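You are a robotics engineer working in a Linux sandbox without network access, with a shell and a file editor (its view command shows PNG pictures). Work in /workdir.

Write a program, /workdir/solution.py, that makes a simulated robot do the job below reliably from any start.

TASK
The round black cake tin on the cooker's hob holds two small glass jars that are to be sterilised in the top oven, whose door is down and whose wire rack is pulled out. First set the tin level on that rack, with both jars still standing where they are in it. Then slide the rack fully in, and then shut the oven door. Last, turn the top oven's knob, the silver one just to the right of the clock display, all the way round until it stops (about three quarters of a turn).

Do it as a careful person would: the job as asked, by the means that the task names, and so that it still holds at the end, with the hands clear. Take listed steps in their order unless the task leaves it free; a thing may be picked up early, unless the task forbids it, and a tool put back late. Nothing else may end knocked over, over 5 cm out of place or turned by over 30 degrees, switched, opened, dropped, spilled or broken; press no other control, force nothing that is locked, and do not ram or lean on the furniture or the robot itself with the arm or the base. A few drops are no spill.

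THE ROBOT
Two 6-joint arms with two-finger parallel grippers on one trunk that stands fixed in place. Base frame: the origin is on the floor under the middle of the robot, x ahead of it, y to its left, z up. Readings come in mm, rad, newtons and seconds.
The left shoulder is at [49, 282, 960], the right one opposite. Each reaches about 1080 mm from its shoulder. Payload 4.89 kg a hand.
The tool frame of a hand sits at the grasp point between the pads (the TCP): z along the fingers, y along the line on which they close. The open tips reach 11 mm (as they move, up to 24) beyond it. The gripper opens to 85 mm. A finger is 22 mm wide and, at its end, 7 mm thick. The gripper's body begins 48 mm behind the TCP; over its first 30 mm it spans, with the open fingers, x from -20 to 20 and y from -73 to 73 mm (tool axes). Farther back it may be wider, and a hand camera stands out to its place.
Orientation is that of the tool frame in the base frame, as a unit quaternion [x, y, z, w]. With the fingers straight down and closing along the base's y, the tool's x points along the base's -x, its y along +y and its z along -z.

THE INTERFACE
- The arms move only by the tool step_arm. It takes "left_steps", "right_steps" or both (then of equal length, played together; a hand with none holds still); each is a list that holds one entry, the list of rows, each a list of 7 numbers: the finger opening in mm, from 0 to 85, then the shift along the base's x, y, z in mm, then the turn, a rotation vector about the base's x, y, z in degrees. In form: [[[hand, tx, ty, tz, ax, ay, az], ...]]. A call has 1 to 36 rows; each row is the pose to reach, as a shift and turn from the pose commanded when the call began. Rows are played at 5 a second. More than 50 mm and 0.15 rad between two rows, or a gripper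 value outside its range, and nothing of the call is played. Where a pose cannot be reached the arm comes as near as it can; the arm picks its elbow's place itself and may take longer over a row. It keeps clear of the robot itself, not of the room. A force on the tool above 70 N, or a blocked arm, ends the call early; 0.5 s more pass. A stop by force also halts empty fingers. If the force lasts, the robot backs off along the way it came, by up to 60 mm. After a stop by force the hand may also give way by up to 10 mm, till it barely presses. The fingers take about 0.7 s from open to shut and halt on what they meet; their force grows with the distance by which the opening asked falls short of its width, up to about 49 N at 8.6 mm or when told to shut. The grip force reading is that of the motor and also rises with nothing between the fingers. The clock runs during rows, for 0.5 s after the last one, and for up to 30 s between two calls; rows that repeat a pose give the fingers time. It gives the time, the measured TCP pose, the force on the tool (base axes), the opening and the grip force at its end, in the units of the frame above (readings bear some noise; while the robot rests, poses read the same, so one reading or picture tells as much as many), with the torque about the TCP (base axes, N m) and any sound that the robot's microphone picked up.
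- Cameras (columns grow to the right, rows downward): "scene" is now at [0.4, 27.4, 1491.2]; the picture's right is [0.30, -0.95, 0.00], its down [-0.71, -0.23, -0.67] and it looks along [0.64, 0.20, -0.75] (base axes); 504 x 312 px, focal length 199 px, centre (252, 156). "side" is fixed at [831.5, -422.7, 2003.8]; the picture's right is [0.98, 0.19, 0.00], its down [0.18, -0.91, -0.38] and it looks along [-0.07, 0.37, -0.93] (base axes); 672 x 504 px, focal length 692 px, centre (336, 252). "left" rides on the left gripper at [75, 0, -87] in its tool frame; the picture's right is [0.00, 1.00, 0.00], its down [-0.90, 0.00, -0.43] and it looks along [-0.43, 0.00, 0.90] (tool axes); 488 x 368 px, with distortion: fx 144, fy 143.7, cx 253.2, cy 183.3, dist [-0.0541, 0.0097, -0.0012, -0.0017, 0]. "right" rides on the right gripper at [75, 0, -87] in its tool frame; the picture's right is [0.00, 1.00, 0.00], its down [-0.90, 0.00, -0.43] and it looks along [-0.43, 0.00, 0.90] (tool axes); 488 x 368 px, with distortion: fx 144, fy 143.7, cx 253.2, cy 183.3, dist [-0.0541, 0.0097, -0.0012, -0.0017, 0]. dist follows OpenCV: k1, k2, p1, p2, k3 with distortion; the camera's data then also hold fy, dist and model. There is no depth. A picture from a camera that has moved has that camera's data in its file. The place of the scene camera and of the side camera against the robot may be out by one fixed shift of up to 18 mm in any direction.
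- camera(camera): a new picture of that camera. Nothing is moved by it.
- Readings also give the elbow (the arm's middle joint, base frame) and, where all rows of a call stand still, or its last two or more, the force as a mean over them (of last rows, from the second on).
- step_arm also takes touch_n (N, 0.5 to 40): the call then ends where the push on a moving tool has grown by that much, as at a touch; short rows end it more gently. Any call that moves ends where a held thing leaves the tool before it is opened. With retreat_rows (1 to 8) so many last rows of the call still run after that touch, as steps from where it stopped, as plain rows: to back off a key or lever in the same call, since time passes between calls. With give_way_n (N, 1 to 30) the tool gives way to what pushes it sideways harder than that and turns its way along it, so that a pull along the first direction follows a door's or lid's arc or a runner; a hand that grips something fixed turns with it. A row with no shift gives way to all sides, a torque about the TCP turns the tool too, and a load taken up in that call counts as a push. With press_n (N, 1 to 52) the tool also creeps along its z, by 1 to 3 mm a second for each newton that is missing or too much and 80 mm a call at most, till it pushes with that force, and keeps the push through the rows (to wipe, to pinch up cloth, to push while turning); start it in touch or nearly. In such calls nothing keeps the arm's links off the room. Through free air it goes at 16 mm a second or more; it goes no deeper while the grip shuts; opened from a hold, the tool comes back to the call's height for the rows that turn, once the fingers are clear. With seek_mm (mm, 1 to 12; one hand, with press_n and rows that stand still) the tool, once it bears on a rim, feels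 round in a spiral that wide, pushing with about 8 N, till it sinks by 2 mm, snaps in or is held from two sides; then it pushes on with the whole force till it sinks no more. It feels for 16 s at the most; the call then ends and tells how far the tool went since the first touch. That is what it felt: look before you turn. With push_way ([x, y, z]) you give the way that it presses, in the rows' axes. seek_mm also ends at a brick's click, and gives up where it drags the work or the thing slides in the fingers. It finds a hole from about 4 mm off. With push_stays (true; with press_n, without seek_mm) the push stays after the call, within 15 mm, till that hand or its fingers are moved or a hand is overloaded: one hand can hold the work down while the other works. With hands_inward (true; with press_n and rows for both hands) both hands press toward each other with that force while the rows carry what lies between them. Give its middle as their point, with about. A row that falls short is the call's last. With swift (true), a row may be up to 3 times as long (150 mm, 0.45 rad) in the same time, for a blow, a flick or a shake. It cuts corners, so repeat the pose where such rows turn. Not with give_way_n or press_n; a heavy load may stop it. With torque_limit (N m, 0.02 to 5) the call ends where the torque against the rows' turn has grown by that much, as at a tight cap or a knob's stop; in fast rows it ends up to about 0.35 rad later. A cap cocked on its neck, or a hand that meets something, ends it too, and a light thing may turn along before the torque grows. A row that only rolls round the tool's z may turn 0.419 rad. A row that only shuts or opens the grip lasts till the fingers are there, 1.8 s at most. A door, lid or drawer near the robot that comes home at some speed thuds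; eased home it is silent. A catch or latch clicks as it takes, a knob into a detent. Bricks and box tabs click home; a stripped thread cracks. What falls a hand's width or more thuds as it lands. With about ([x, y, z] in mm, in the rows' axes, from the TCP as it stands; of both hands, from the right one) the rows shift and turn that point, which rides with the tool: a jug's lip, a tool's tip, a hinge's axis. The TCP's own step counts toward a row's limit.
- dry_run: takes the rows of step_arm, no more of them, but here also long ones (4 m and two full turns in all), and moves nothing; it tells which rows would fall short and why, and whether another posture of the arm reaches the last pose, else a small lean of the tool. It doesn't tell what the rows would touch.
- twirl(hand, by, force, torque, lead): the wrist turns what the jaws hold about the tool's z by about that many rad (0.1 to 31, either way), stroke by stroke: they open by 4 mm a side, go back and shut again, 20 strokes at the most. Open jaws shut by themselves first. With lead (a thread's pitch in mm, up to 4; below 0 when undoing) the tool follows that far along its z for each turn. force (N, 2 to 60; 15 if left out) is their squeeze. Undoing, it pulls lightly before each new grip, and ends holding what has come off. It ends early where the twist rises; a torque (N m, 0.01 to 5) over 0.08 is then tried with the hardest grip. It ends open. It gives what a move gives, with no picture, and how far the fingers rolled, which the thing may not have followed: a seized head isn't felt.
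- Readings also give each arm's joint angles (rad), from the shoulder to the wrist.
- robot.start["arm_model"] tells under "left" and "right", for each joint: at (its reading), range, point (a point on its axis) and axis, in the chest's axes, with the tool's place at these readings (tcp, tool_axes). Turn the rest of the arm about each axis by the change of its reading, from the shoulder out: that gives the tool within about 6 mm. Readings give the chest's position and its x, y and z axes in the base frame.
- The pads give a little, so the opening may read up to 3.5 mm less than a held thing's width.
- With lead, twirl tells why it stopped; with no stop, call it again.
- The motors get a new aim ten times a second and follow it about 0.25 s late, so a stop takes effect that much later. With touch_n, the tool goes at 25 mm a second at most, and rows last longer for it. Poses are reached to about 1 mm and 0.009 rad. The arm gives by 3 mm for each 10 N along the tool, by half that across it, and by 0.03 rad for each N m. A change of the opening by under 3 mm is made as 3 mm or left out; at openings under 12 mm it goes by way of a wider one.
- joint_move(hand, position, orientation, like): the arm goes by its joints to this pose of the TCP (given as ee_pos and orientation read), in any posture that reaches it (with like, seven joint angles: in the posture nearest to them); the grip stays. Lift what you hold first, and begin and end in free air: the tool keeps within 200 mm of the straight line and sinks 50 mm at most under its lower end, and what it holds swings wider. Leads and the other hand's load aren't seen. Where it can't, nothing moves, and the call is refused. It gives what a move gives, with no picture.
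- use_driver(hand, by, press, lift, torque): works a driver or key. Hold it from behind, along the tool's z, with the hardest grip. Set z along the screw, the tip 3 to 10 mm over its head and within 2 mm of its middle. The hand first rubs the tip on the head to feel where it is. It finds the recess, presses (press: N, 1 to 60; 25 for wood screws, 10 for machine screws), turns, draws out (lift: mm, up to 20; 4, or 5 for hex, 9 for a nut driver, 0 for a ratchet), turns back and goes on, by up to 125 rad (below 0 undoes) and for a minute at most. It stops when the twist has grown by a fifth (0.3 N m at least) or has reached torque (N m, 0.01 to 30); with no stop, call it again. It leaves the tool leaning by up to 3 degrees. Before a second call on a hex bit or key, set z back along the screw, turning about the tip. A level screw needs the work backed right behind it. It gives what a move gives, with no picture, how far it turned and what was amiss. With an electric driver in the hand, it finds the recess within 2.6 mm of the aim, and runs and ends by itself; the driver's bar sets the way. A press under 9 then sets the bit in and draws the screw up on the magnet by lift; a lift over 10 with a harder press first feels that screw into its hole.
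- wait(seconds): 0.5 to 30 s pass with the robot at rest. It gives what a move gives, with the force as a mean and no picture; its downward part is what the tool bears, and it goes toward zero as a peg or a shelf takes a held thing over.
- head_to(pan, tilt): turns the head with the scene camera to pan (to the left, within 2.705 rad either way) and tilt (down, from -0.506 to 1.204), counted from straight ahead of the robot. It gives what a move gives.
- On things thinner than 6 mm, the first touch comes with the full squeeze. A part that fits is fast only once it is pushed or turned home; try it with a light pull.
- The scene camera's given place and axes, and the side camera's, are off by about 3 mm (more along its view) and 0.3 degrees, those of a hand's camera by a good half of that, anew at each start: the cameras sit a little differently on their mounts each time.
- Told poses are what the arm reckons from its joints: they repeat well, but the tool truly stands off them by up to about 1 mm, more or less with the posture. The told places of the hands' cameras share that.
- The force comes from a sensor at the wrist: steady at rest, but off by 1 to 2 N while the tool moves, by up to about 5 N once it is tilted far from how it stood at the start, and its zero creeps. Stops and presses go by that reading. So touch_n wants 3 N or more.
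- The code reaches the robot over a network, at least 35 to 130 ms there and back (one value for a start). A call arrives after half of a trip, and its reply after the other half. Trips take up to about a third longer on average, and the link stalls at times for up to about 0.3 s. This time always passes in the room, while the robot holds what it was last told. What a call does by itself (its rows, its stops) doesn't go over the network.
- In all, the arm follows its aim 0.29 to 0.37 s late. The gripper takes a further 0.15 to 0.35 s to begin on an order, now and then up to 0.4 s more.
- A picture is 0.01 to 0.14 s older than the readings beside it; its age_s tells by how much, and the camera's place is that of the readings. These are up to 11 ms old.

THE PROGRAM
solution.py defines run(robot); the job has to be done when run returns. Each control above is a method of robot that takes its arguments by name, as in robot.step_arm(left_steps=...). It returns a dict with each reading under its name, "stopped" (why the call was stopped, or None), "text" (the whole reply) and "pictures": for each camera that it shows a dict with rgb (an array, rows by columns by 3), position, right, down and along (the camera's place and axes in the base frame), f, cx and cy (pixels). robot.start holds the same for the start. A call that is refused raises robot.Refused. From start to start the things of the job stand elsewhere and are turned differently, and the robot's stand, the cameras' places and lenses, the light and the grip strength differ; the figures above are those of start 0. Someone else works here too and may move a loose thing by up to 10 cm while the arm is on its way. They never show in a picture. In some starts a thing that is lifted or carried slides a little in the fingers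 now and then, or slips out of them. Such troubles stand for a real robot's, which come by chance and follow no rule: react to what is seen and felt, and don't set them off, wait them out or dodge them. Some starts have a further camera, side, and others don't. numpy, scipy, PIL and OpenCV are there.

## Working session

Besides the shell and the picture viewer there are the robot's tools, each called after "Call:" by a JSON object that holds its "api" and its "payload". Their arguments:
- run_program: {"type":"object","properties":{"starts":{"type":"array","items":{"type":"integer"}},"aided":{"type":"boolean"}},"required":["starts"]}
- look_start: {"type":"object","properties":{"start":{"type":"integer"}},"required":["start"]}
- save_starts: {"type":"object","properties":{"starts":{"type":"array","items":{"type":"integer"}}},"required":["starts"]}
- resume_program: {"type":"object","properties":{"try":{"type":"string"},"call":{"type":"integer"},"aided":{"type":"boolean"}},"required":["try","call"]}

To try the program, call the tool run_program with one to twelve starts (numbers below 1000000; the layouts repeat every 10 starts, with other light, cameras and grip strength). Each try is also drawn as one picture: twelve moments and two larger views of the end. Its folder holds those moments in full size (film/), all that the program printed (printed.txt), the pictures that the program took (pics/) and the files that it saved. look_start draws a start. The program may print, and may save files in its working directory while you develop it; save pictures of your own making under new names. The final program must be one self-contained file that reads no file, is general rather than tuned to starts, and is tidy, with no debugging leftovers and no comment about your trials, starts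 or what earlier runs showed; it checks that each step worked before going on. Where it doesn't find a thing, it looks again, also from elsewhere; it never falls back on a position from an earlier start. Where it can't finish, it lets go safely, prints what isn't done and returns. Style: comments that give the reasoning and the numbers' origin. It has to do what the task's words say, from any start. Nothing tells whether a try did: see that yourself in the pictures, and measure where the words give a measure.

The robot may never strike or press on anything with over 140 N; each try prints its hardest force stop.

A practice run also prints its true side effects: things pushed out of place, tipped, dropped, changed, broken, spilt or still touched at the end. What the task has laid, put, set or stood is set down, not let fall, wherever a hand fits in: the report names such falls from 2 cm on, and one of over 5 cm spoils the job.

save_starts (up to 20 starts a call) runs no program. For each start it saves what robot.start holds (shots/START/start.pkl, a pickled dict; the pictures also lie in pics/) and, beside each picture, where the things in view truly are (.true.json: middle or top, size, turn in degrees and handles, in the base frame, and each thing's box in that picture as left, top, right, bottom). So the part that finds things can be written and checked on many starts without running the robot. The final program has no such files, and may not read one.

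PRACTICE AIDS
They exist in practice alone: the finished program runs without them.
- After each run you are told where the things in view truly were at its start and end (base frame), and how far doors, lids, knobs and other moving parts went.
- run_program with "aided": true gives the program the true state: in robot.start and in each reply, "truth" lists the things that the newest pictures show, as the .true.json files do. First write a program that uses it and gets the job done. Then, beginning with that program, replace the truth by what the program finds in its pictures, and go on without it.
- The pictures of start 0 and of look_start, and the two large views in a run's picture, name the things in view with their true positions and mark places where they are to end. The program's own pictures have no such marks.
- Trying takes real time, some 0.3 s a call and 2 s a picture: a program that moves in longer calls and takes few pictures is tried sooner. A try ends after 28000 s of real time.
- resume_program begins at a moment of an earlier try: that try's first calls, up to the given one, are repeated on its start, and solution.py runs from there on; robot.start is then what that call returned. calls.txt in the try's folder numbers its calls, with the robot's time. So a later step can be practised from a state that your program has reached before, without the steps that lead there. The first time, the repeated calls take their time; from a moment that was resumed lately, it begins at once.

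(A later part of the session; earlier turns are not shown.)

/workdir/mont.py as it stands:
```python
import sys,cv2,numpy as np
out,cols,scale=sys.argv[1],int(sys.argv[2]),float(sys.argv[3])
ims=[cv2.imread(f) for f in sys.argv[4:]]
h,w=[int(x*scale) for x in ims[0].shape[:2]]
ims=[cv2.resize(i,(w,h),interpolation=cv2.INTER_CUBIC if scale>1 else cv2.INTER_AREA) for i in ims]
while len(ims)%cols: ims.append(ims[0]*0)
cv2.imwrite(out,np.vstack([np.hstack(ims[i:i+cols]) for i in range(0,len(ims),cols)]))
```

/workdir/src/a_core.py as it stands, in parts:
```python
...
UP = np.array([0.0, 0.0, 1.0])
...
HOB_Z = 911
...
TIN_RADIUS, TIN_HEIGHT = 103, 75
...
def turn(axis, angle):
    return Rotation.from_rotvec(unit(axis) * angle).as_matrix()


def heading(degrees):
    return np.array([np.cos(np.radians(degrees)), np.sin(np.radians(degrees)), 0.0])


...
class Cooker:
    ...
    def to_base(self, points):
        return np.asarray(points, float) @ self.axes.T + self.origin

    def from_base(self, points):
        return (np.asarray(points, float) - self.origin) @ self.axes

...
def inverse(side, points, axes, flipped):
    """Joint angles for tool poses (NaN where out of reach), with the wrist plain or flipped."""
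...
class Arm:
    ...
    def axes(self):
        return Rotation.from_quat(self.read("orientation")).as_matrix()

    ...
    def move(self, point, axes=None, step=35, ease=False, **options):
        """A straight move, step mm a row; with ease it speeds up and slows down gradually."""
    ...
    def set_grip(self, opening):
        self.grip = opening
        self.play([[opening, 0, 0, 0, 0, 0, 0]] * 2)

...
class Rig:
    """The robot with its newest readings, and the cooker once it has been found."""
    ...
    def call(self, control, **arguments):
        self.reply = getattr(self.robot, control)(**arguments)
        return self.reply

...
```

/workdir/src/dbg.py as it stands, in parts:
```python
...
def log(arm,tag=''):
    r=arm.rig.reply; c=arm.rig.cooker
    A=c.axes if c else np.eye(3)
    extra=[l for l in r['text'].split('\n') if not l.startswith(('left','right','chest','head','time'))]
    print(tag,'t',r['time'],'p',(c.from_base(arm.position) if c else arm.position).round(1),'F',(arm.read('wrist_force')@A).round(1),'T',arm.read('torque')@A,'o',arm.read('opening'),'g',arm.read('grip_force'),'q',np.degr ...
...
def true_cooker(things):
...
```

Call:
{"api": "run_program", "payload": {"starts": [0,1], "aided": true}}

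```text
start 0: the program ran to its end; ended at 51 s after 49 calls; force stops 0; side effects: yog jar tipped; yog jar tipped; cake tin tipped; yog jar was pushed out of place; yog jar was pushed out of place; picture: runs/003_start0/film.png
truly, at the start (base frame, mm): cake tin middle [966.0, 151.0, 948.0], turned -135.0 degrees; top oven rack top [806.0, 113.0, 610.0], turned -45.0 degrees; top oven rack middle [805.0, 112.0, 606.0], slid to 260.0 (shut 0.0, open 260.0); top oven door middle [720.0, 27.0, 553.0], turned to 88.0 degrees (shut 0.0, open 88.0); top oven knob middle [911.0, -30.0, 842.0], turned to -0.0 degrees (shut 0.0, open 280.0); front left ring knob middle [614.0, 267.0, 842.0], turned to -0.0 degrees (shut 0.0, open 200.0); front right ring knob middle [663.0, 218.0, 842.0], turned to -0.0 degrees (shut 0.0, open 200.0); rear left ring knob middle [713.0, 168.0, 842.0], turned to -0.0 degrees (shut 0.0, open 200.0); rear right ring knob middle [762.0, 119.0, 842.0], turned to -0.0 degrees (shut 0.0, open 200.0); yoghurt jar middle [943.0, 174.0, 949.0], turned -135.0 degrees; yoghurt jar middle [989.0, 129.0, 949.0], turned -135.0 degrees
truly, at the end (base frame, mm): cake tin middle [766.0, 59.0, 712.0], turned 140.0 degrees; top oven rack top [806.0, 113.0, 610.0], turned -45.0 degrees; top oven rack middle [805.0, 112.0, 606.0], slid to 260.0 (shut 0.0, open 260.0); top oven door middle [720.0, 27.0, 553.0], turned to 88.0 degrees (shut 0.0, open 88.0); top oven knob middle [911.0, -30.0, 842.0], turned to -0.0 degrees (shut 0.0, open 280.0); yoghurt jar middle [646.0, 43.0, 636.0], turned 165.0 degrees; rear right ring knob middle [762.0, 119.0, 842.0], turned to 0.0 degrees (shut 0.0, open 200.0); rear left ring knob middle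 [713.0, 168.0, 842.0], turned to -0.0 degrees (shut 0.0, open 200.0); front right ring knob middle [663.0, 218.0, 842.0], turned to -0.0 degrees (shut 0.0, open 200.0); front left ring knob middle [614.0, 267.0, 842.0], turned to -0.0 degrees (shut 0.0, open 200.0); main oven knob middle [960.0, -79.0, 842.0], turned to -0.0 degrees (shut 0.0, open 280.0)
truly, parts that move: top oven rack slides from 0 (shut) to 260 (open) mm: 260 at the start, 260 to 260 on the way, 260 at the end; top oven door turns from 0 (shut) to 88 (open) degrees: 88 at the start, 88 to 88 on the way, 88 at the end; top oven knob turns from 0 (shut) to 280 (open) degrees: -0 at the start, -0 to -0 on the way, -0 at the end; front left ring knob turns from 0 (shut) to 200 (open) degrees: -0 at the start, -0 to -0 on the way, -0 at the end; front right ring knob turns from 0 (shut) to 200 (open) degrees: -0 at the start, -0 to -0 on the way, -0 at the end; rear left ring knob turns from 0 (shut) to 200 (open) degrees: -0 at the start, -0 to -0 on the way, -0 at the end; rear right ring knob turns from 0 (shut) to 200 (open) degrees: -0 at the start, -0 to -0 on the way, 0 at the end; main oven knob turns from 0 (shut) to 280 (open) degrees: -0 at the start, -0 to -0 on the way, -0 at the end
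.3] F [-4.9 -1.3 -1.7] T [ 0.16  0.08 -0.7 ] o 12.0 g 48.6 q [ 32.  56.  85. 134. 135. 105.] stopped in row 2 (left hand): the force on the tool changed by as much as was asked; the commanded pose now lies on the row's line, as far along as the tool got ["stopped in row 2 (left hand): the force on the tool changed by as much as was asked; the commanded pose now lies on the row's line, as far along as the tool got"]
      cake tin [-54.   3. 719.] {'tilt': 98, 'yaw': 126.0, 'foot_top_z': [585.0, 852.0]}
      top oven rack [  2.   1. 606.] {'now': 260.0}
      top oven door [-119.    0.  553.] {'now': 88.0}
      top oven knob [ -24. -175.  842.] {'now': -0.0}
      yoghurt jar [-160.   64.  636.] {'tilt': 92, 'yaw': 165.0, 'foot_top_z': [599.0, 672.0]}
down t 46.6 p [-113.1   89.3  716.8] F [-2.8 -1.8 -3.1] T [ 0.38  0.18 -0.37] o 11.6 g 48.5 q [ 32.  56.  85. 136. 136. 104.] stopped in row 2 (left hand): the force on the tool changed by as much as was asked; the commanded pose now lies on the row's line, as far along as the tool got ["stopped in row 2 (left hand): the force on the tool changed by as much as was asked; the commanded pose now lies on the row's line, as far along as the tool got"]
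      cake tin [-54.   4. 719.] {'tilt': 98, 'yaw': 125.0, 'foot_top_z': [586.0, 851.0]}
      top oven rack [  2.   1. 606.] {'now': 260.0}
      top oven door [-119.    0.  553.] {'now': 88.0}
      top oven knob [ -24. -175.  842.] {'now': -0.0}
      yoghurt jar [-160.   64.  636.] {'tilt': 92, 'yaw': 165.0, 'foot_top_z': [599.0, 672.0]}
open t 48.2 p [-111.9   88.2  718.2] F [-0.3 -0.8  1.3] T [-0.04  0.13  0.08] o 24.8 g 0.1 q [ 32.  56.  84. 134. 135. 106.]  
      cake tin [-66. -18. 712.] {'tilt': 86, 'yaw': 137.0, 'foot_top_z': [577.0, 847.0]}
      top oven rack [  1.  -0. 606.] {'now': 260.0}
      top oven door [-119.    0.  553.] {'now': 88.0}
      top oven knob [ -24. -175.  842.] {'now': -0.0}
      yoghurt jar [-160.   64.  636.] {'tilt': 92, 'yaw': 165.0, 'foot_top_z': [599.0, 672.0]}
out t 51.0 p [-161.1   60.1  774.9] F [ 0.4 -0.6  1.2] T [-0.06  0.17  0.07] o 24.8 g 0.1 q [ 36.  52.  79. 120. 135. 111.]  
      cake tin [-64. -10. 712.] {'tilt': 86, 'yaw': 140.0, 'foot_top_z': [583.0, 841.0]}
      top oven rack [  1.  -0. 606.] {'now': 260.0}
      top oven door [-119.    0.  553.] {'now': 88.0}
      top oven knob [ -24. -175.  842.] {'now': -0.0}
      yoghurt jar [-160.   64.  636.] {'tilt': 92, 'yaw': 165.0, 'foot_top_z': [599.0, 672.0]}

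start 1: the program ran to its end; ended at 44 s after 38 calls; force stops 0; side effects: none; picture: runs/003_start1/film.png
truly, at the start (base frame, mm): cake tin middle [790.0, -483.0, 948.0], turned 180.0 degrees; top oven rack top [650.0, -390.0, 610.0], turned -90.0 degrees; top oven rack middle [649.0, -390.0, 606.0], slid to 260.0 (shut 0.0, open 260.0); top oven door middle [529.0, -390.0, 553.0], turned to 88.0 degrees (shut 0.0, open 88.0); top oven knob middle [623.0, -565.0, 842.0], turned to 0.0 degrees (shut 0.0, open 280.0); main oven knob middle [622.0, -635.0, 842.0], turned to -0.0 degrees (shut 0.0, open 280.0); yoghurt jar middle [790.0, -515.0, 949.0], turned 180.0 degrees; yoghurt jar middle [790.0, -451.0, 949.0], turned 180.0 degrees; front left ring knob middle [623.0, -145.0, 842.0], turned to -0.0 degrees (shut 0.0, open 200.0); rear right ring knob middle [623.0, -355.0, 842.0], turned to -0.0 degrees (shut 0.0, open 200.0); front right ring knob middle [623.0, -215.0, 842.0], turned to -0.0 degrees (shut 0.0, open 200.0); rear left ring knob middle [623.0, -285.0, 842.0], turned to -0.0 degrees (shut 0.0, open 200.0)
truly, at the end (base frame, mm): cake tin middle [590.0, -386.0, 647.0], turned -176.0 degrees; top oven rack top [650.0, -390.0, 610.0], turned -90.0 degrees; top oven rack middle [649.0, -390.0, 606.0], slid to 259.9 (shut 0.0, open 260.0); top oven door middle [529.0, -390.0, 553.0], turned to 88.0 degrees (shut 0.0, open 88.0); top oven knob middle [623.0, -565.0, 842.0], turned to 0.0 degrees (shut 0.0, open 280.0); rear right ring knob middle [623.0, -355.0, 842.0], turned to -0.0 degrees (shut 0.0, open 200.0); yoghurt jar middle [605.0, -413.0, 648.0], turned -174.0 degrees; yoghurt jar middle [596.0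, -351.0, 648.0], turned -175.0 degrees; rear left ring knob middle [623.0, -285.0, 842.0], turned to -0.0 degrees (shut 0.0, open 200.0); front right ring knob middle [623.0, -215.0, 842.0], turned to -0.0 degrees (shut 0.0, open 200.0); main oven knob middle [622.0, -635.0, 842.0], turned to -0.0 degrees (shut 0.0, open 280.0); front left ring knob middle [623.0, -145.0, 842.0], turned to -0.0 degrees (shut 0.0, open 200.0)
truly, parts that move: top oven rack slides from 0 (shut) to 260 (open) mm: 260 at the start, 259.9 to 260 on the way, 259.9 at the end; top oven door turns from 0 (shut) to 88 (open) degrees: 88 at the start, 88 to 88 on the way, 88 at the end; top oven knob turns from 0 (shut) to 280 (open) degrees: 0 at the start, 0 to 0 on the way, 0 at the end; main oven knob turns from 0 (shut) to 280 (open) degrees: -0 at the start, -0 to -0 on the way, -0 at the end; front left ring knob turns from 0 (shut) to 200 (open) degrees: -0 at the start, -0 to -0 on the way, -0 at the end; rear right ring knob turns from 0 (shut) to 200 (open) degrees: -0 at the start, -0 to -0 on the way, -0 at the end; front right ring knob turns from 0 (shut) to 200 (open) degrees: -0 at the start, -0 to -0 on the way, -0 at the end; rear left ring knob turns from 0 (shut) to 200 (open) degrees: -0 at the start, -0 to -0 on the way, -0 at the end
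    0.  553.] {'now': 88.0}
      top oven knob [ -24. -175.  842.] {'now': 0.0}
      yoghurt jar [-45. -24. 660.] {'tilt': 8, 'yaw': -175.0, 'foot_top_z': [622.0, 699.0]}
      yoghurt jar [-54.  38. 658.] {'tilt': 8, 'yaw': -176.0, 'foot_top_z': [620.0, 696.0]}
down t 37.2 p [-148.4  -26.4  700. ] F [-0.4  0.1 -2.8] T [-0.02  0.13  0.02] o 7.3 g 36.4 q [-17.  32. 135. 167.  90.  57.]  
      cake tin [-59.   4. 660.] {'tilt': 7, 'yaw': -176.0, 'foot_top_z': [605.0, 714.0]}
      top oven rack [  2.   0. 606.] {'now': 260.0}
      top oven door [-118.    0.  553.] {'now': 88.0}
      top oven knob [ -24. -175.  842.] {'now': 0.0}
      yoghurt jar [-45. -24. 660.] {'tilt': 7, 'yaw': -175.0, 'foot_top_z': [622.0, 698.0]}
      yoghurt jar [-54.  38. 657.] {'tilt': 7, 'yaw': -176.0, 'foot_top_z': [619.0, 696.0]}
down t 38.5 p [-148.3  -25.7  698.3] F [-1.1 -0.6 -1.5] T [ 0.05 -0.13 -0.03] o 7.3 g 37.0 q [-17.  32. 135. 168.  89.  57.]  
      cake tin [-58.   4. 659.] {'tilt': 7, 'yaw': -176.0, 'foot_top_z': [605.0, 713.0]}
      top oven rack [  2.   0. 606.] {'now': 260.0}
      top oven door [-118.    0.  553.] {'now': 88.0}
      top oven knob [ -24. -175.  842.] {'now': 0.0}
      yoghurt jar [-44. -24. 659.] {'tilt': 7, 'yaw': -175.0, 'foot_top_z': [621.0, 697.0]}
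      yoghurt jar [-53.  38. 657.] {'tilt': 7, 'yaw': -176.0, 'foot_top_z': [619.0, 695.0]}
open t 40.6 p [-148.8  -25.8  698.5] F [-0.1 -0.1  0.1] T [ 0.01 -0.02  0.01] o 24.9 g 0.0 q [-18.  32. 135. 168.  89.  57.]  
      cake tin [-57.   4. 647.] {'tilt': 0, 'yaw': -176.0, 'foot_top_z': [610.0, 685.0]}
      top oven rack [  2.   0. 606.] {'now': 259.9}
      top oven door [-118.    0.  553.] {'now': 88.0}
      top oven knob [ -24. -175.  842.] {'now': 0.0}
      yoghurt jar [-42. -23. 648.] {'tilt': 0, 'yaw': -174.0, 'foot_top_z': [614.0, 682.0]}
      yoghurt jar [-51.  39. 648.] {'tilt': 0, 'yaw': -175.0, 'foot_top_z': [614.0, 682.0]}
out t 43.5 p [-148.5  -25.9  776.8] F [-0.1 -0.2 -0.1] T [ 0.01 -0.02  0.  ] o 24.9 g 0.0 q [-17.  18. 134. 152.  90.  58.]  
      cake tin [-57.   4. 647.] {'tilt': 0, 'yaw': -176.0, 'foot_top_z': [610.0, 685.0]}
      top oven rack [  2.   0. 606.] {'now': 259.9}
      top oven door [-118.    0.  553.] {'now': 88.0}
      top oven knob [ -24. -175.  842.] {'now': 0.0}
      yoghurt jar [-42. -23. 648.] {'tilt': 0, 'yaw': -174.0, 'foot_top_z': [614.0, 682.0]}
      yoghurt jar [-51.  39. 648.] {'tilt': 0, 'yaw': -175.0, 'foot_top_z': [614.0, 682.0]}
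```

```bash
cd /workdir; for s in 0 1; do grep -v "top oven" runs/003_start$s/printed.txt | cut -c1-170 | sed "s/'foot_top_z'.*//" | head -34; done; python3 mont.py v/a.png 3 1 runs/003_start0/pics/00[1-9]_scene.png runs/003_start0/pics/01*_scene.png; ls runs/003_start0/pics runs/003_start1/pics| grep png | tr '\n' ' '
```

```text
pre t 17.0 p [  42.7  -26.4 1032.3] F [ 0.4 -0.4  0.4] T [-0.04  0.11  0.06] o 34.9 g 0.0 q [ 23.  66.  12.  70. 134. 101.]  
4.9090635776519775
in t 21.2 p [ 92.    2.5 976.3] F [-0.1 -0.1  1.3] T [-0.13  0.13  0.02] o 34.9 g 0.0 q [ 19.  59.  35.  90. 135.  96.]  
      cake tin [143. -86. 948.] {'tilt': 0, 'yaw': -135.0, 
      yoghurt jar [143. -54. 949.] {'tilt': 0, 'yaw': -135.0, 
      yoghurt jar [ 144. -118.  949.] {'tilt': 0, 'yaw': -135.0, 
grip t 23.0 p [ 91.9   2.  976.5] F [0.  0.4 1.4] T [-0.6  -0.02 -0.03] o 10.8 g 48.7 q [ 19.  58.  36.  91. 135.  96.]  
      cake tin [145. -81. 949.] {'tilt': 0, 'yaw': -133.0, 
      yoghurt jar [143. -49. 949.] {'tilt': 0, 'yaw': -133.0, 
      yoghurt jar [ 144. -113.  949.] {'tilt': 0, 'yaw': -134.0, 
lift t 24.4 p [ 91.9   1.6 981.5] F [ 0.8 -1.1 -0.3] T [-0.45 -0.16  0.07] o 10.4 g 49.0 q [ 19.  58.  35.  90. 135.  96.]  
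      cake tin [145. -81. 951.] {'tilt': 2, 'yaw': -133.0, 
      yoghurt jar [142. -49. 952.] {'tilt': 2, 'yaw': -133.0, 
      yoghurt jar [ 144. -112.  951.] {'tilt': 2, 'yaw': -134.0, 
lift t 25.8 p [ 92.3   2.1 986. ] F [ 0.9 -1.3 -0.8] T [-0.43 -0.15  0.05] o 9.9 g 49.1 q [ 19.  58.  35.  89. 135.  96.]  
      cake tin [144. -81. 953.] {'tilt': 3, 'yaw': -133.0, 
      yoghurt jar [141. -48. 956.] {'tilt': 3, 'yaw': -134.0, 
      yoghurt jar [ 143. -112.  952.] {'tilt': 3, 'yaw': -134.0, 
lift t 27.4 p [ 92.7   2.1 995.8] F [ 1.1 -0.6 -0.5] T [-0.38 -0.08  0.12] o 9.2 g 48.2 q [ 19.  58.  33.  88. 135.  96.]  
      cake tin [142. -80. 958.] {'tilt': 6, 'yaw': -134.0, 
      yoghurt jar [141. -47. 962.] {'tilt': 6, 'yaw': -134.0, 
      yoghurt jar [ 141. -112.  956.] {'tilt': 6, 'yaw': -135.0, 
lift t 29.5 p [  91.6    3.1 1014.7] F [ 0.5 -0.1 -4.2] T [0.38 0.52 0.03] o 8.8 g 48.6 q [ 19.  60.  27.  81. 135.  96.]  
      cake tin [136. -76. 968.] {'tilt': 12, 'yaw': -135.0, 
      yoghurt jar [ 195. -106.  957.] {'tilt': 12, 'yaw': -162.0, 
      yoghurt jar [ 154. -141.  954.] {'tilt': 12, 'yaw': -136.0, 
wait t 33.1 p [  91.8    3.1 1014.8] F [ 0.1 -0.4 -4.3] T [0.42 0.49 0.02] o 8.8 g 49.0 q [ 19.  60.  27.  81. 135.  96.]  
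      cake tin [136. -76. 968.] {'tilt': 12, 'yaw': -135.0, 
      yoghurt jar [ 196. -108.  956.] {'tilt': 12, 'yaw': -164.0, 
      yoghurt jar [ 154. -141.  954.] {'tilt': 12, 'yaw': -136.0, 
carry t 37.0 p [-128.2   64.4 1016.4] F [-0.1 -0.1 -4.5] T [0.38 0.47 0.  ] o 8.8 g 49.1 q [ 33.  40.  60.  83. 132. 114.]  
      cake tin [-83. -15. 971.] {'tilt': 11, 'yaw': -135.0, 
      yoghurt jar [-23. -47. 960.] {'tilt': 11, 'yaw': -164.0, 
      yoghurt jar [-66. -80. 958.] {'tilt': 11, 'yaw': -136.0, 
pre t 4.2 p [  44.4 -119.3 1055.8] F [-0.1 -0.3  0.1] T [ 0.04 -0.02  0.  ] o 35.2 g 0.1 q [-20.  19.  81. 100.  90.  55.]  
3.424893617630005
in t 8.5 p [  44.4 -119.6  976.3] F [0.1 0.2 0.3] T [-0.02  0.03  0.01] o 35.2 g 0.0 q [-20.  21.  89. 111.  90.  55.]  
      cake tin [143. -93. 948.] {'tilt': 0, 'yaw': 180.0, 
      yoghurt jar [ 143. -125.  949.] {'tilt': 0, 'yaw': 180.0, 
      yoghurt jar [143. -61. 949.] {'tilt': 0, 'yaw': 180.0, 
grip t 10.4 p [  44.8 -119.7  976.6] F [ 1.9 -0.5 -0.1] T [ 0.18 -0.51 -0.19] o 7.9 g 36.6 q [-20.  21.  90. 112.  89.  55.]  
      cake tin [140. -90. 949.] {'tilt': 0, 'yaw': -177.0, 
      yoghurt jar [ 141. -121.  949.] {'tilt': 0, 'yaw': -177.0, 
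      yoghurt jar [138. -57. 949.] {'tilt': 0, 'yaw': -177.0, 
lift t 11.8 p [  44.7 -119.7  980.2] F [ 1.1 -0.6 -2.2] T [ 0.06 -0.23 -0.16] o 7.9 g 36.5 q [-20.  21.  89. 111.  90.  55.]  
      cake tin [139. -90. 950.] {'tilt': 1, 'yaw': -177.0, 
      yoghurt jar [ 141. -121.  951.] {'tilt': 1, 'yaw': -176.0, 
      yoghurt jar [137. -57. 951.] {'tilt': 1, 'yaw': -177.0, 
lift t 13.3 p [  45.1 -119.9  985.5] F [ 0.8  0.  -3.5] T [ 0.04 -0.05 -0.05] o 7.9 g 35.9 q [-20.  21.  88. 109.  90.  55.]  
      cake tin [138. -90. 953.] {'tilt': 3, 'yaw': -177.0, 
      yoghurt jar [ 140. -121.  954.] {'tilt': 3, 'yaw': -176.0, 
      yoghurt jar [136. -57. 953.] {'tilt': 3, 'yaw': -176.0, 
lift t 15.0 p [  44.7 -119.6  996.1] F [ 0.7 -0.3 -3.6] T [ 0.02  0.02 -0.06] o 7.7 g 36.2 q [-20.  21.  87. 108.  90.  55.]  
      cake tin [136. -90. 958.] {'tilt': 6, 'yaw': -176.0, 
      yoghurt jar [ 138. -121.  960.] {'tilt': 6, 'yaw': -176.0, 
      yoghurt jar [133. -57. 957.] {'tilt': 6, 'yaw': -176.0, 
lift t 17.1 p [  44.7 -119.3 1015.8] F [ 0.  -0.4 -6.2] T [-0.11  0.48  0.01] o 7.3 g 36.9 q [-20.  20.  85. 104.  90.  55.]  
      cake tin [134. -90. 973.] {'tilt': 9, 'yaw': -176.0, 
      yoghurt jar [ 136. -121.  975.] {'tilt': 9, 'yaw': -175.0, 
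      yoghurt jar [132. -57. 972.] {'tilt': 9, 'yaw': -176.0, 
wait t 20.8 p [  44.3 -119.6 1015.8] F [ 0.1 -0.2 -6.3] T [-0.14  0.51  0.  ] o 7.3 g 37.1 q [-20.  20.  85. 105.  90.  55.]  
      cake tin [133. -90. 974.] {'tilt': 9, 'yaw': -176.0, 
      yoghurt jar [ 136. -121.  976.] {'tilt': 9, 'yaw': -175.0, 
      yoghurt jar [131. -57. 972.] {'tilt': 9, 'yaw': -176.0, 
carry t 26.0 p [-258.4  -26.5 1015.3] F [ 0.4 -0.1 -6. ] T [-0.15  0.55  0.  ] o 6.8 g 36.5 q [-23. -25. 128. 103.  90.  52.]  
      cake tin [-170.    3.  973.] {'tilt': 9, 'yaw': -176.0, 
      yoghurt jar [-167.  -28.  975.] {'tilt': 9, 'yaw': -176.0, 
      yoghurt jar [-171.   36.  972.] {'tilt': 9, 'yaw': -176.0, 
000_left.png 000_right.png 000_scene.png 000_side.png 002_scene.png 004_scene.png 006_scene.png 008_scene.png 010_scene.png 015_left.png 017_left.png 020_side.png 022_left.png 024_left.png 026_left.png 029_left.png 031_side.png 032_scene.png 034_side.png 035_left.png 038_side.png 039_left.png 042_side.png 043_left.png 045_side.png 047_side.png 049_side.png 051_side.png 054_side.png 055_left.png 000_left.png 000_right.png 000_scene.png 000_side.png 003_right.png 006_right.png 008_side.png 010_right.png 012_right.png 015_right.png 017_right.png 020_side.png 021_scene.png 023_side.png 025_right.png 028_side.png 029_right.png 031_side.png 032_right.png 034_side.png 037_side.png 039_side.png 041_side.png 044_side.png 045_right.png 
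```

View /workdir/v/a.png

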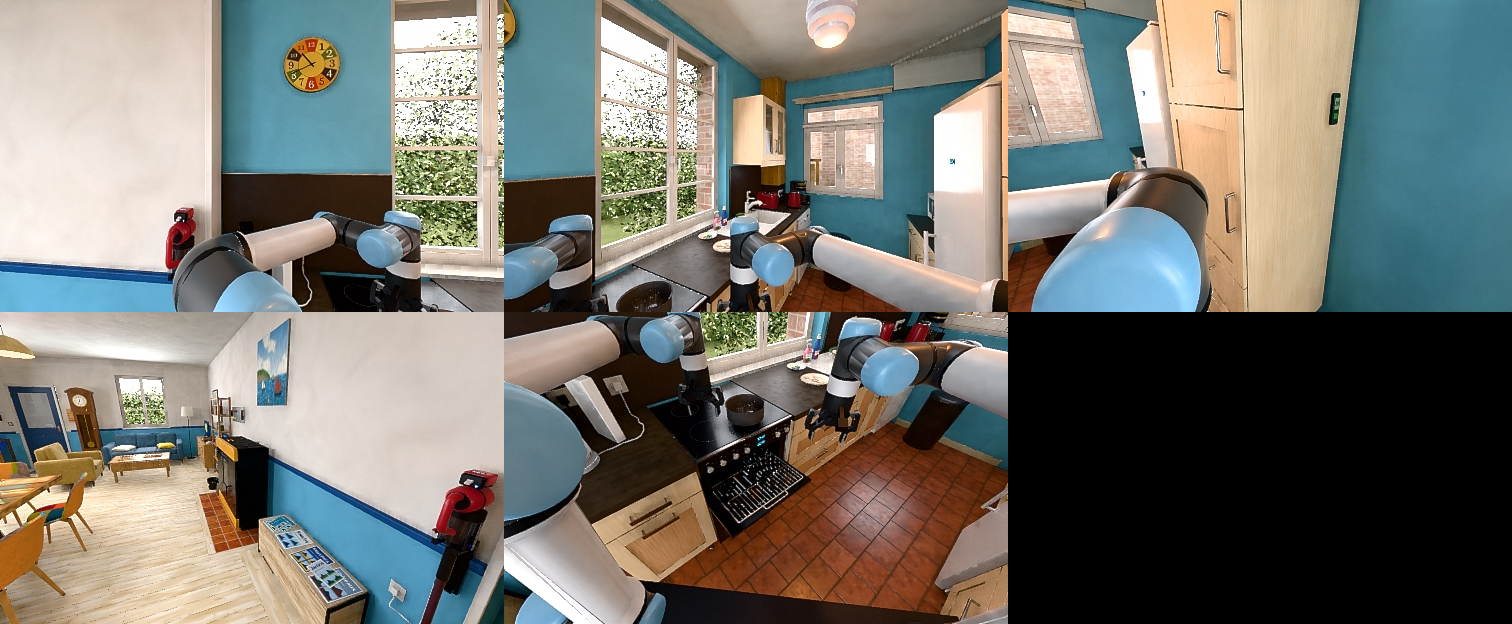

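```bash
cd /workdir; for s in 0 1; do grep -v "top oven" runs/003_start$s/printed.txt | grep -v "yog" | cut -c1-150 | sed "s/'foot_top_z'.*//" | grep -A1 -E "^(carry|down)"| head -8; done; python3 - <<'E'
import cv2,numpy as np
L=lambda s,n:cv2.imread(f'runs/003_start{s}/pics/{n}.png')
a=[L(0,'017_left'),L(0,'029_left'),L(0,'039_left'),L(1,'006_right'),L(1,'017_right'),L(1,'032_right')]
a=[(255*(x/255.)**.65).astype(np.uint8) for x in a]
cv2.imwrite('v/a.png',np.vstack([np.hstack(a[:3]),np.hstack(a[3:])]))
E
```

```text
carry t 37.0 p [-128.2   64.4 1016.4] F [-0.1 -0.1 -4.5] T [0.38 0.47 0.  ] o 8.8 g 49.1 q [ 33.  40.  60.  83. 132. 114.]  
      cake tin [-83. -15. 971.] {'tilt': 11, 'yaw': -135.0, 
carry t 38.2 p [-128.3   64.3 1015.9] F [ 0.1 -0.3 -4.7] T [0.44 0.47 0.05] o 8.8 g 48.4 q [ 33.  40.  60.  83. 133. 114.]  
      cake tin [-82. -16. 971.] {'tilt': 11, 'yaw': -135.0, 
carry t 43.3 p [-105.9   87.3  718.4] F [-10.2   4.1  16.9] T [-0.69 -0.31 -1.31] o 15.5 g 49.0 q [ 31.  56.  81. 126. 134. 109.]  ['heard: thud']
      cake tin [-52.   0. 718.] {'tilt': 96, 'yaw': 126.0, 
down t 44.5 p [-109.5   87.6  718.6] F [-8.4  0.1  0.2] T [-0.35 -0.23 -1.18] o 13.2 g 48.6 q [ 31.  56.  83. 132. 135. 107.] stopped in row 3 (left h
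      cake tin [-54.   1. 719.] {'tilt': 97, 'yaw': 126.0, 
carry t 26.0 p [-258.4  -26.5 1015.3] F [ 0.4 -0.1 -6. ] T [-0.15  0.55  0.  ] o 6.8 g 36.5 q [-23. -25. 128. 103.  90.  52.]  
      cake tin [-170.    3.  973.] {'tilt': 9, 'yaw': -176.0, 
carry t 31.4 p [-258.5  -26.8  710.2] F [ 0.   0.2 -5.4] T [-0.19  0.52  0.01] o 6.8 g 36.4 q [-23.  25. 152. 177.  90.  52.]  
      cake tin [-170.    3.  668.] {'tilt': 9, 'yaw': -176.0, 
carry t 34.0 p [-148.4  -25.7  710.1] F [-0.3  0.1 -5.5] T [-0.19  0.47  0.01] o 6.8 g 36.5 q [-17.  30. 134. 164.  90.  58.]  
      cake tin [-60.   4. 668.] {'tilt': 9, 'yaw': -176.0, 
down t 36.0 p [-148.2  -26.3  700.8] F [ 0.5  0.2 -4.9] T [-0.16  0.48  0.  ] o 7.3 g 37.0 q [-17.  31. 135. 166.  90.  57.] stopped in row 6 (right h
      cake tin [-59.   4. 660.] {'tilt': 8, 'yaw': -176.0, 
```

View /workdir/v/a.png

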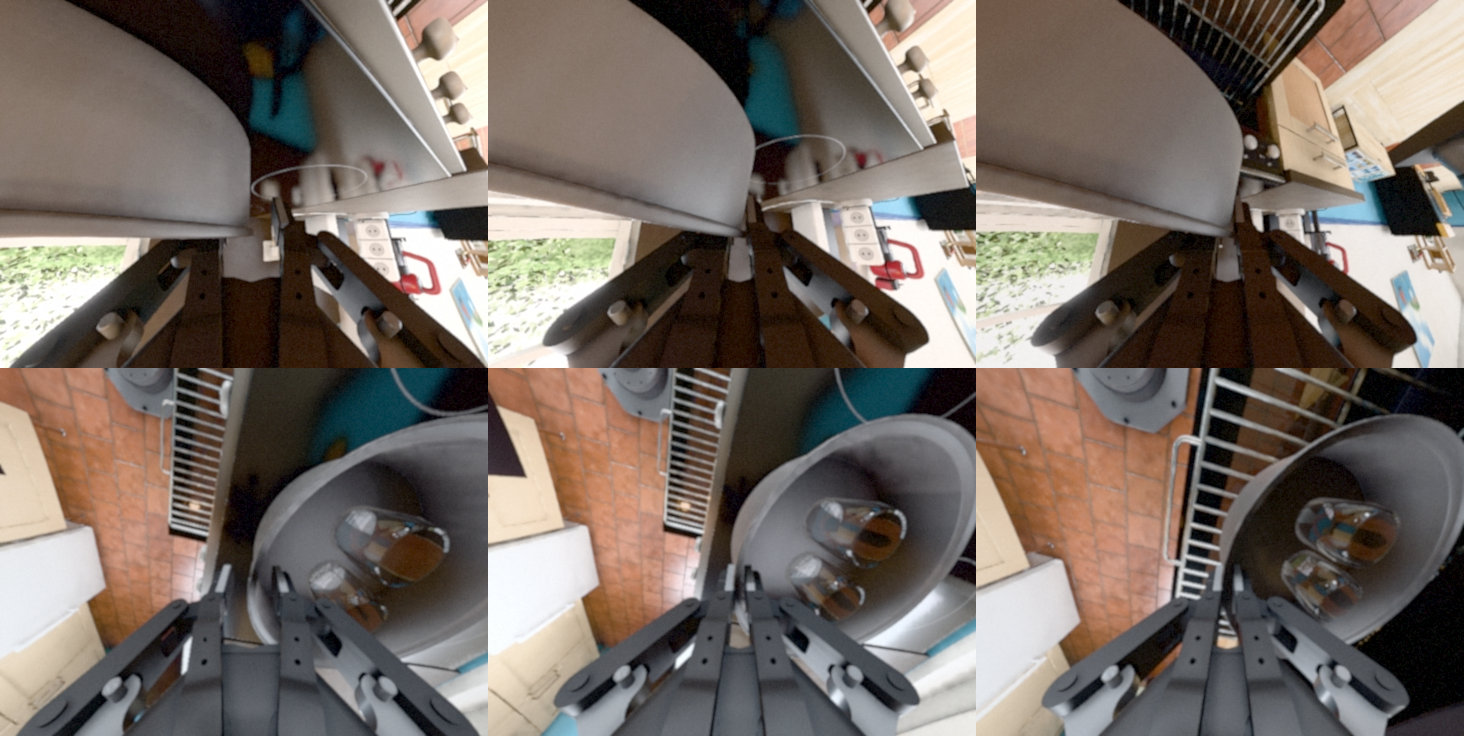

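```bash
cd /workdir; cat > ex3.py <<'E'
def run(robot):
    rig=Rig(robot); c=rig.cooker=true_cooker(robot.start['truth'])
    a=rig.arms['right']
    a.set_grip(30)
    def tin():
        th=robot.camera(camera='right')['truth']
        t=[t for t in th if t['name']=='cake tin'][0]
        js=[(c.from_base(j['centre'])-c.from_base(t['centre'])).round().tolist() for j in th if 'jar' in j['name']]
        return c.from_base(t['centre']).round(),t['tilt'],t['yaw'],js
    for tilt,depth,lean in [(0,20,0),(0,30,0),(0,38,0),(20,28,0),(30,26,0),(40,20,5),(45,15,5),(50,14,8),(55,10,8)]:
        az,sg,cam=180,1,1
        rd=heading(az); tg=np.cross(UP,rd); z=-UP*np.cos(np.radians(tilt))+sg*tg*np.sin(np.radians(tilt))
        R=np.column_stack([np.cross(cam*rd,z),cam*rd,z])
        if tilt and R[2,0]<0: R=R*[-1,-1,1]
        if not tilt: R=R*[-1,-1,1] 
        R=turn(tg,np.radians(-lean))@R
        if R[:,2]@rd>0.001: R=turn(tg,np.radians(2*lean))@R
        g=99*rd+[0,0,TIN_HEIGHT-depth]
        print('=====',tilt,depth,lean,R[:,2].round(2),np.degrees(inverse('right',c.to_base(c.tin+g),c.axes@R,False)).round())
        a.move(c.to_base(c.tin+g+[0,0,70]),c.axes@R)
        a.move(c.to_base(c.tin+g),step=10,touch_n=5); log(a,'in')
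        a.set_grip(0); log(a,'grip'); print(tin())
        p=a.position
        a.move(p+[0,0,40],step=5); rig.call('wait',seconds=1); log(a,'lift'); print(tin())
        a.move(p,step=5)
        a.set_grip(30); t=tin(); print(t); c.tin=t[0]*[1,1,0]+[0,0,HOB_Z]
        a.move(p+[0,0,70])
E
cat src/a_core.py src/dbg.py ex3.py > solution.py
```

```text
(no output)
```

Call:
{"api": "run_program", "payload": {"starts": [1], "aided": true}}

```text
start 1: the program ran to its end; ended at 159 s after 100 calls; force stops 0; side effects: none; picture: runs/004_start1/film.png
truly, at the start (base frame, mm): cake tin middle [790.0, -483.0, 948.0], turned 180.0 degrees; top oven rack top [650.0, -390.0, 610.0], turned -90.0 degrees; top oven rack middle [649.0, -390.0, 606.0], slid to 260.0 (shut 0.0, open 260.0); top oven door middle [529.0, -390.0, 553.0], turned to 88.0 degrees (shut 0.0, open 88.0); top oven knob middle [623.0, -565.0, 842.0], turned to 0.0 degrees (shut 0.0, open 280.0); main oven knob middle [622.0, -635.0, 842.0], turned to -0.0 degrees (shut 0.0, open 280.0); yoghurt jar middle [790.0, -515.0, 949.0], turned 180.0 degrees; yoghurt jar middle [790.0, -451.0, 949.0], turned 180.0 degrees; front left ring knob middle [623.0, -145.0, 842.0], turned to -0.0 degrees (shut 0.0, open 200.0); rear right ring knob middle [623.0, -355.0, 842.0], turned to -0.0 degrees (shut 0.0, open 200.0); front right ring knob middle [623.0, -215.0, 842.0], turned to -0.0 degrees (shut 0.0, open 200.0); rear left ring knob middle [623.0, -285.0, 842.0], turned to -0.0 degrees (shut 0.0, open 200.0)
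truly, at the end (base frame, mm): cake tin middle [786.0, -482.0, 948.0], turned -180.0 degrees; top oven rack top [650.0, -390.0, 610.0], turned -90.0 degrees; top oven rack middle [649.0, -390.0, 606.0], slid to 260.0 (shut 0.0, open 260.0); top oven door middle [529.0, -390.0, 553.0], turned to 88.0 degrees (shut 0.0, open 88.0); top oven knob middle [623.0, -565.0, 842.0], turned to 0.0 degrees (shut 0.0, open 280.0); yoghurt jar middle [787.0, -514.0, 949.0], turned -180.0 degrees; yoghurt jar middle [786.0, -450.0, 949.0], turned -180.0 degrees; rear right ring knob middle [623.0, -355.0, 842.0], turned to -0.0 degrees (shut 0.0, open 200.0); main oven knob middle [622.0, -635.0, 842.0], turned to -0.0 degrees (shut 0.0, open 280.0); rear left ring knob middle [623.0, -285.0, 842.0], turned to -0.0 degrees (shut 0.0, open 200.0); front left ring knob middle [623.0, -145.0, 842.0], turned to -0.0 degrees (shut 0.0, open 200.0); front right ring knob middle [623.0, -215.0, 842.0], turned to -0.0 degrees (shut 0.0, open 200.0)
truly, parts that move: top oven rack slides from 0 (shut) to 260 (open) mm: 260 at the start, 260 to 260 on the way, 260 at the end; top oven door turns from 0 (shut) to 88 (open) degrees: 88 at the start, 88 to 88 on the way, 88 at the end; top oven knob turns from 0 (shut) to 280 (open) degrees: 0 at the start, 0 to 0 on the way, 0 at the end; main oven knob turns from 0 (shut) to 280 (open) degrees: -0 at the start, -0 to -0 on the way, -0 at the end; front left ring knob turns from 0 (shut) to 200 (open) degrees: -0 at the start, -0 to -0 on the way, -0 at the end; rear right ring knob turns from 0 (shut) to 200 (open) degrees: -0 at the start, -0 to -0 on the way, -0 at the end; front right ring knob turns from 0 (shut) to 200 (open) degrees: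 -0 at the start, -0 to -0 on the way, -0 at the end; rear left ring knob turns from 0 (shut) to 200 (open) degrees: -0 at the start, -0 to -0 on the way, -0 at the end
l got"]
grip t 114.7 p [  40.3  -93.2 1013.9] F [0.3 1.2 0.4] T [-0.19  0.06  0.02] o 0.0 g 30.2 q [-15.  15.  97. 125.  99. 175.]  
(array([139., -92., 948.]), 0, -180.0, [[1.0, -32.0, 1.0], [0.0, 32.0, 1.0]])
lift t 119.2 p [  40.2  -93.3 1053.8] F [ 0.4  1.  -0.3] T [-0.18  0.07  0.  ] o 0.0 g 29.7 q [-15.  13.  93. 119.  99. 175.]  
(array([139., -92., 948.]), 0, -180.0, [[1.0, -32.0, 1.0], [0.0, 32.0, 1.0]])
(array([139., -92., 948.]), 0, -180.0, [[1.0, -32.0, 1.0], [0.0, 32.0, 1.0]])
===== 50 14 8 [ 0.09 -0.77 -0.64] [[ -1.  26. 100. 135. 140. -92.]]
in t 129.8 p [  40.4  -92.4 1014. ] F [0.3 1.4 2.1] T [-0.2   0.14 -0.01] o 29.9 g 0.0 q [-14.  15.  98. 126.  99. 175.] stopped in row 9 (right hand): the force on the tool changed by as much as was asked; the commanded pose now lies on the row's line, as far along as the tool got ["stopped in row 9 (right hand): the force on the tool changed by as much as was asked; the commanded pose now lies on the row's line, as far along as the tool got"]
grip t 131.6 p [  40.3  -92.5 1013.9] F [0.6 1.1 0.4] T [-0.18  0.1   0.  ] o 0.0 g 29.0 q [-14.  15.  98. 126.  99. 175.]  
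(array([139., -92., 948.]), 0, -180.0, [[1.0, -32.0, 1.0], [0.0, 32.0, 1.0]])
lift t 136.1 p [  39.9  -93.2 1053.5] F [ 0.5  1.1 -0.1] T [-0.17  0.07  0.  ] o 0.0 g 28.5 q [-15.  13.  94. 120.  99. 175.]  
(array([139., -92., 948.]), 0, -180.0, [[1.0, -32.0, 1.0], [0.0, 32.0, 1.0]])
(array([139., -92., 948.]), 0, -180.0, [[1.0, -32.0, 1.0], [0.0, 32.0, 1.0]])
===== 55 10 8 [ 0.08 -0.82 -0.57] [[  0.  28. 100. 135. 145. -90.]]
in t 146.8 p [  39.8  -92.7 1013.9] F [0.8 0.9 2. ] T [-0.11  0.11  0.  ] o 29.9 g 0.1 q [-15.  14.  98. 126.  99. 175.] stopped in row 9 (right hand): the force on the tool changed by as much as was asked; the commanded pose now lies on the row's line, as far along as the tool got ["stopped in row 9 (right hand): the force on the tool changed by as much as was asked; the commanded pose now lies on the row's line, as far along as the tool got"]
grip t 148.5 p [  39.8  -92.7 1014. ] F [0.8 0.8 0.5] T [-0.12  0.14  0.  ] o 0.0 g 29.6 q [-15.  14.  98. 126.  99. 175.]  
(array([139., -92., 948.]), 0, -180.0, [[1.0, -32.0, 1.0], [0.0, 32.0, 1.0]])
lift t 153.0 p [  39.7  -92.6 1053.9] F [0.6 1.1 0.3] T [-0.17  0.11 -0.01] o 0.0 g 29.9 q [-15.  13.  94. 120.  99. 175.]  
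(array([139., -92., 948.]), 0, -180.0, [[1.0, -32.0, 1.0], [0.0, 32.0, 1.0]])
(array([139., -92., 948.]), 0, -180.0, [[1.0, -32.0, 1.0], [0.0, 32.0, 1.0]])
```

```bash
cd /workdir; cut -c1-135 runs/004_start1/printed.txt | sed 's/array//'
```

```text
===== 0 20 0 [ 0.  0. -1.] [[-18.  22.  90. 112.  90.  72.]]
in t 9.2 p [ 43.9 -92.8 966.3] F [ 0.2 -0.1  0.3] T [0.02 0.03 0.01] o 29.9 g 0.1 q [-18.  22.  90. 112.  90.  72.]  
grip t 11.0 p [ 44.2 -92.8 966.2] F [ 1.  -0.5  0.3] T [ 0.05 -0.42 -0.07] o 7.9 g 35.7 q [-18.  21.  91. 113.  90.  72.]  
(([143., -93., 949.]), 0, -180.0, [[0.0, 32.0, 0.0], [0.0, -32.0, 0.0]])
lift t 15.5 p [  43.6  -93.3 1005.5] F [ 0.  -0.1 -6.3] T [0.01 0.53 0.  ] o 7.9 g 35.5 q [-18.  20.  87. 106.  90.  72.]  
(([140., -93., 978.]), 5, -179.0, [[0.0, 32.0, 1.0], [0.0, -32.0, 1.0]])
(([140., -93., 948.]), 0, -180.0, [[0.0, 32.0, 1.0], [0.0, -32.0, 1.0]])
===== 0 30 0 [ 0.  0. -1.] [[-18.  22.  92. 114.  90.  72.]]
in t 26.7 p [ 40.8 -92.7 955.4] F [0.1 0.3 0.8] T [-0.05  0.01  0.01] o 30.4 g 0.0 q [-18.  22.  92. 113.  90.  72.]  
grip t 28.4 p [ 41.2 -92.7 955.7] F [1.  0.  0.7] T [-0.02 -0.66 -0.02] o 5.5 g 35.7 q [-18.  21.  92. 115.  90.  72.]  
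(([139., -93., 949.]), 0, -180.0, [[0.0, 32.0, 0.0], [1.0, -32.0, 0.0]])
lift t 32.9 p [ 40.8 -92.2 995.1] F [ 0.  0. -6.] T [0.01 0.56 0.  ] o 5.3 g 35.3 q [-18.  20.  88. 108.  90.  72.]  
(([139., -92., 985.]), 2, -180.0, [[-1.0, 32.0, 1.0], [0.0, -32.0, 1.0]])
(([139., -93., 948.]), 0, -180.0, [[1.0, -31.0, 1.0], [0.0, 33.0, 1.0]])
===== 0 38 0 [ 0.  0. -1.] [[-18.  22.  93. 115.  90.  72.]]
in t 44.2 p [ 40.  -92.8 947.6] F [ 0.2 -0.1  0.3] T [0.02 0.01 0.01] o 29.9 g 0.1 q [-18.  22.  92. 114.  90.  72.]  
grip t 46.0 p [ 40.4 -92.9 948. ] F [ 1.5 -0.8  0.6] T [ 0.08 -0.69 -0.04] o 6.8 g 35.9 q [-18.  22.  94. 116.  90.  72.]  
(([139., -93., 949.]), 0, -180.0, [[0.0, 33.0, 0.0], [0.0, -31.0, 0.0]])
lift t 50.5 p [ 38.8 -93.2 986.9] F [ 0.  -0.3 -5.8] T [0.03 0.55 0.  ] o 5.9 g 36.3 q [-18.  20.  89. 109.  90.  72.]  
(([137., -93., 984.]), 3, -179.0, [[0.0, 33.0, 0.0], [1.0, -31.0, 0.0]])
(([139., -92., 948.]), 0, -180.0, [[0.0, 32.0, 1.0], [1.0, -32.0, 1.0]])
===== 20 28 0 [-0.   -0.34 -0.94] [[ -10.   22.   94.  120.  110. -101.]]
in t 62.3 p [  39.7  -93.4 1013.8] F [0.3 0.2 2.2] T [-0.07  0.09  0.01] o 29.9 g 0.1 q [-15.  15.  97. 124.  99. 175.] stopped in row 
grip t 64.1 p [  39.7  -93.3 1013.9] F [0.4 0.8 0.1] T [-0.13  0.08  0.02] o 0.0 g 29.5 q [-14.  15.  97. 124.  99. 175.]  
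(([139., -92., 948.]), 0, -180.0, [[1.0, -32.0, 1.0], [0.0, 32.0, 1.0]])
lift t 68.7 p [  39.9  -93.2 1053.2] F [ 0.3  0.8 -0.1] T [-0.15  0.05  0.01] o 0.0 g 29.5 q [-14.  13.  93. 119.  99. 175.]  
(([139., -92., 948.]), 0, -180.0, [[1.0, -32.0, 1.0], [0.0, 32.0, 1.0]])
(([139., -92., 948.]), 0, -180.0, [[1.0, -32.0, 1.0], [0.0, 32.0, 1.0]])
===== 30 26 0 [-0.   -0.5  -0.87] [[ -7.  24.  95. 122. 120. -98.]]
in t 79.4 p [  39.2  -93.3 1013.9] F [0.6 0.6 1.7] T [-0.08  0.1   0.02] o 29.9 g 0.1 q [-15.  15.  97. 124.  99. 175.] stopped in row 
grip t 80.9 p [  40.2  -93.5 1013.7] F [0.2 0.8 0.5] T [-0.13  0.06  0.03] o 0.0 g 30.4 q [-15.  15.  97. 124.  99. 175.]  
(([139., -92., 948.]), 0, -180.0, [[1.0, -32.0, 1.0], [0.0, 32.0, 1.0]])
lift t 85.4 p [  40.1  -93.5 1053.5] F [0.6 0.4 0. ] T [-0.08  0.1   0.02] o 0.0 g 30.2 q [-15.  13.  93. 119.  99. 175.]  
(([139., -92., 948.]), 0, -180.0, [[1.0, -32.0, 1.0], [0.0, 32.0, 1.0]])
(([139., -92., 948.]), 0, -180.0, [[1.0, -32.0, 1.0], [0.0, 32.0, 1.0]])
===== 40 20 5 [ 0.07 -0.64 -0.76] [[ -4.  24.  98. 131. 130. -95.]]
in t 96.1 p [  40.2  -93.6 1013.8] F [0.1 0.4 1.6] T [-0.12  0.07  0.03] o 29.9 g 0.0 q [-15.  15.  97. 125.  99. 175.] stopped in row 
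grip t 97.9 p [  40.2  -93.6 1013.9] F [0.4 0.9 0.3] T [-0.15  0.08  0.01] o 0.0 g 30.2 q [-15.  15.  97. 125.  99. 175.]  
(([139., -92., 948.]), 0, -180.0, [[1.0, -32.0, 1.0], [0.0, 32.0, 1.0]])
lift t 102.4 p [  39.9  -93.5 1053.3] F [ 0.8  0.7 -0.3] T [-0.13  0.12  0.02] o 0.0 g 29.8 q [-15.  13.  93. 119.  99. 175.]  
(([139., -92., 948.]), 0, -180.0, [[1.0, -32.0, 1.0], [0.0, 32.0, 1.0]])
(([139., -92., 948.]), 0, -180.0, [[1.0, -32.0, 1.0], [0.0, 32.0, 1.0]])
===== 45 15 5 [ 0.06 -0.71 -0.7 ] [[ -2.  25.  98. 131. 135. -93.]]
in t 112.9 p [  40.3  -93.2 1013.8] F [0.1 1.  1.6] T [-0.2   0.08  0.02] o 29.9 g 0.0 q [-15.  15.  97. 125.  99. 175.] stopped in row
grip t 114.7 p [  40.3  -93.2 1013.9] F [0.3 1.2 0.4] T [-0.19  0.06  0.02] o 0.0 g 30.2 q [-15.  15.  97. 125.  99. 175.]  
(([139., -92., 948.]), 0, -180.0, [[1.0, -32.0, 1.0], [0.0, 32.0, 1.0]])
lift t 119.2 p [  40.2  -93.3 1053.8] F [ 0.4  1.  -0.3] T [-0.18  0.07  0.  ] o 0.0 g 29.7 q [-15.  13.  93. 119.  99. 175.]  
(([139., -92., 948.]), 0, -180.0, [[1.0, -32.0, 1.0], [0.0, 32.0, 1.0]])
(([139., -92., 948.]), 0, -180.0, [[1.0, -32.0, 1.0], [0.0, 32.0, 1.0]])
===== 50 14 8 [ 0.09 -0.77 -0.64] [[ -1.  26. 100. 135. 140. -92.]]
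in t 129.8 p [  40.4  -92.4 1014. ] F [0.3 1.4 2.1] T [-0.2   0.14 -0.01] o 29.9 g 0.0 q [-14.  15.  98. 126.  99. 175.] stopped in row
grip t 131.6 p [  40.3  -92.5 1013.9] F [0.6 1.1 0.4] T [-0.18  0.1   0.  ] o 0.0 g 29.0 q [-14.  15.  98. 126.  99. 175.]  
(([139., -92., 948.]), 0, -180.0, [[1.0, -32.0, 1.0], [0.0, 32.0, 1.0]])
lift t 136.1 p [  39.9  -93.2 1053.5] F [ 0.5  1.1 -0.1] T [-0.17  0.07  0.  ] o 0.0 g 28.5 q [-15.  13.  94. 120.  99. 175.]  
(([139., -92., 948.]), 0, -180.0, [[1.0, -32.0, 1.0], [0.0, 32.0, 1.0]])
(([139., -92., 948.]), 0, -180.0, [[1.0, -32.0, 1.0], [0.0, 32.0, 1.0]])
===== 55 10 8 [ 0.08 -0.82 -0.57] [[  0.  28. 100. 135. 145. -90.]]
in t 146.8 p [  39.8  -92.7 1013.9] F [0.8 0.9 2. ] T [-0.11  0.11  0.  ] o 29.9 g 0.1 q [-15.  14.  98. 126.  99. 175.] stopped in row
grip t 148.5 p [  39.8  -92.7 1014. ] F [0.8 0.8 0.5] T [-0.12  0.14  0.  ] o 0.0 g 29.6 q [-15.  14.  98. 126.  99. 175.]  
(([139., -92., 948.]), 0, -180.0, [[1.0, -32.0, 1.0], [0.0, 32.0, 1.0]])
lift t 153.0 p [  39.7  -92.6 1053.9] F [0.6 1.1 0.3] T [-0.17  0.11 -0.01] o 0.0 g 29.9 q [-15.  13.  94. 120.  99. 175.]  
(([139., -92., 948.]), 0, -180.0, [[1.0, -32.0, 1.0], [0.0, 32.0, 1.0]])
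(([139., -92., 948.]), 0, -180.0, [[1.0, -32.0, 1.0], [0.0, 32.0, 1.0]])
```

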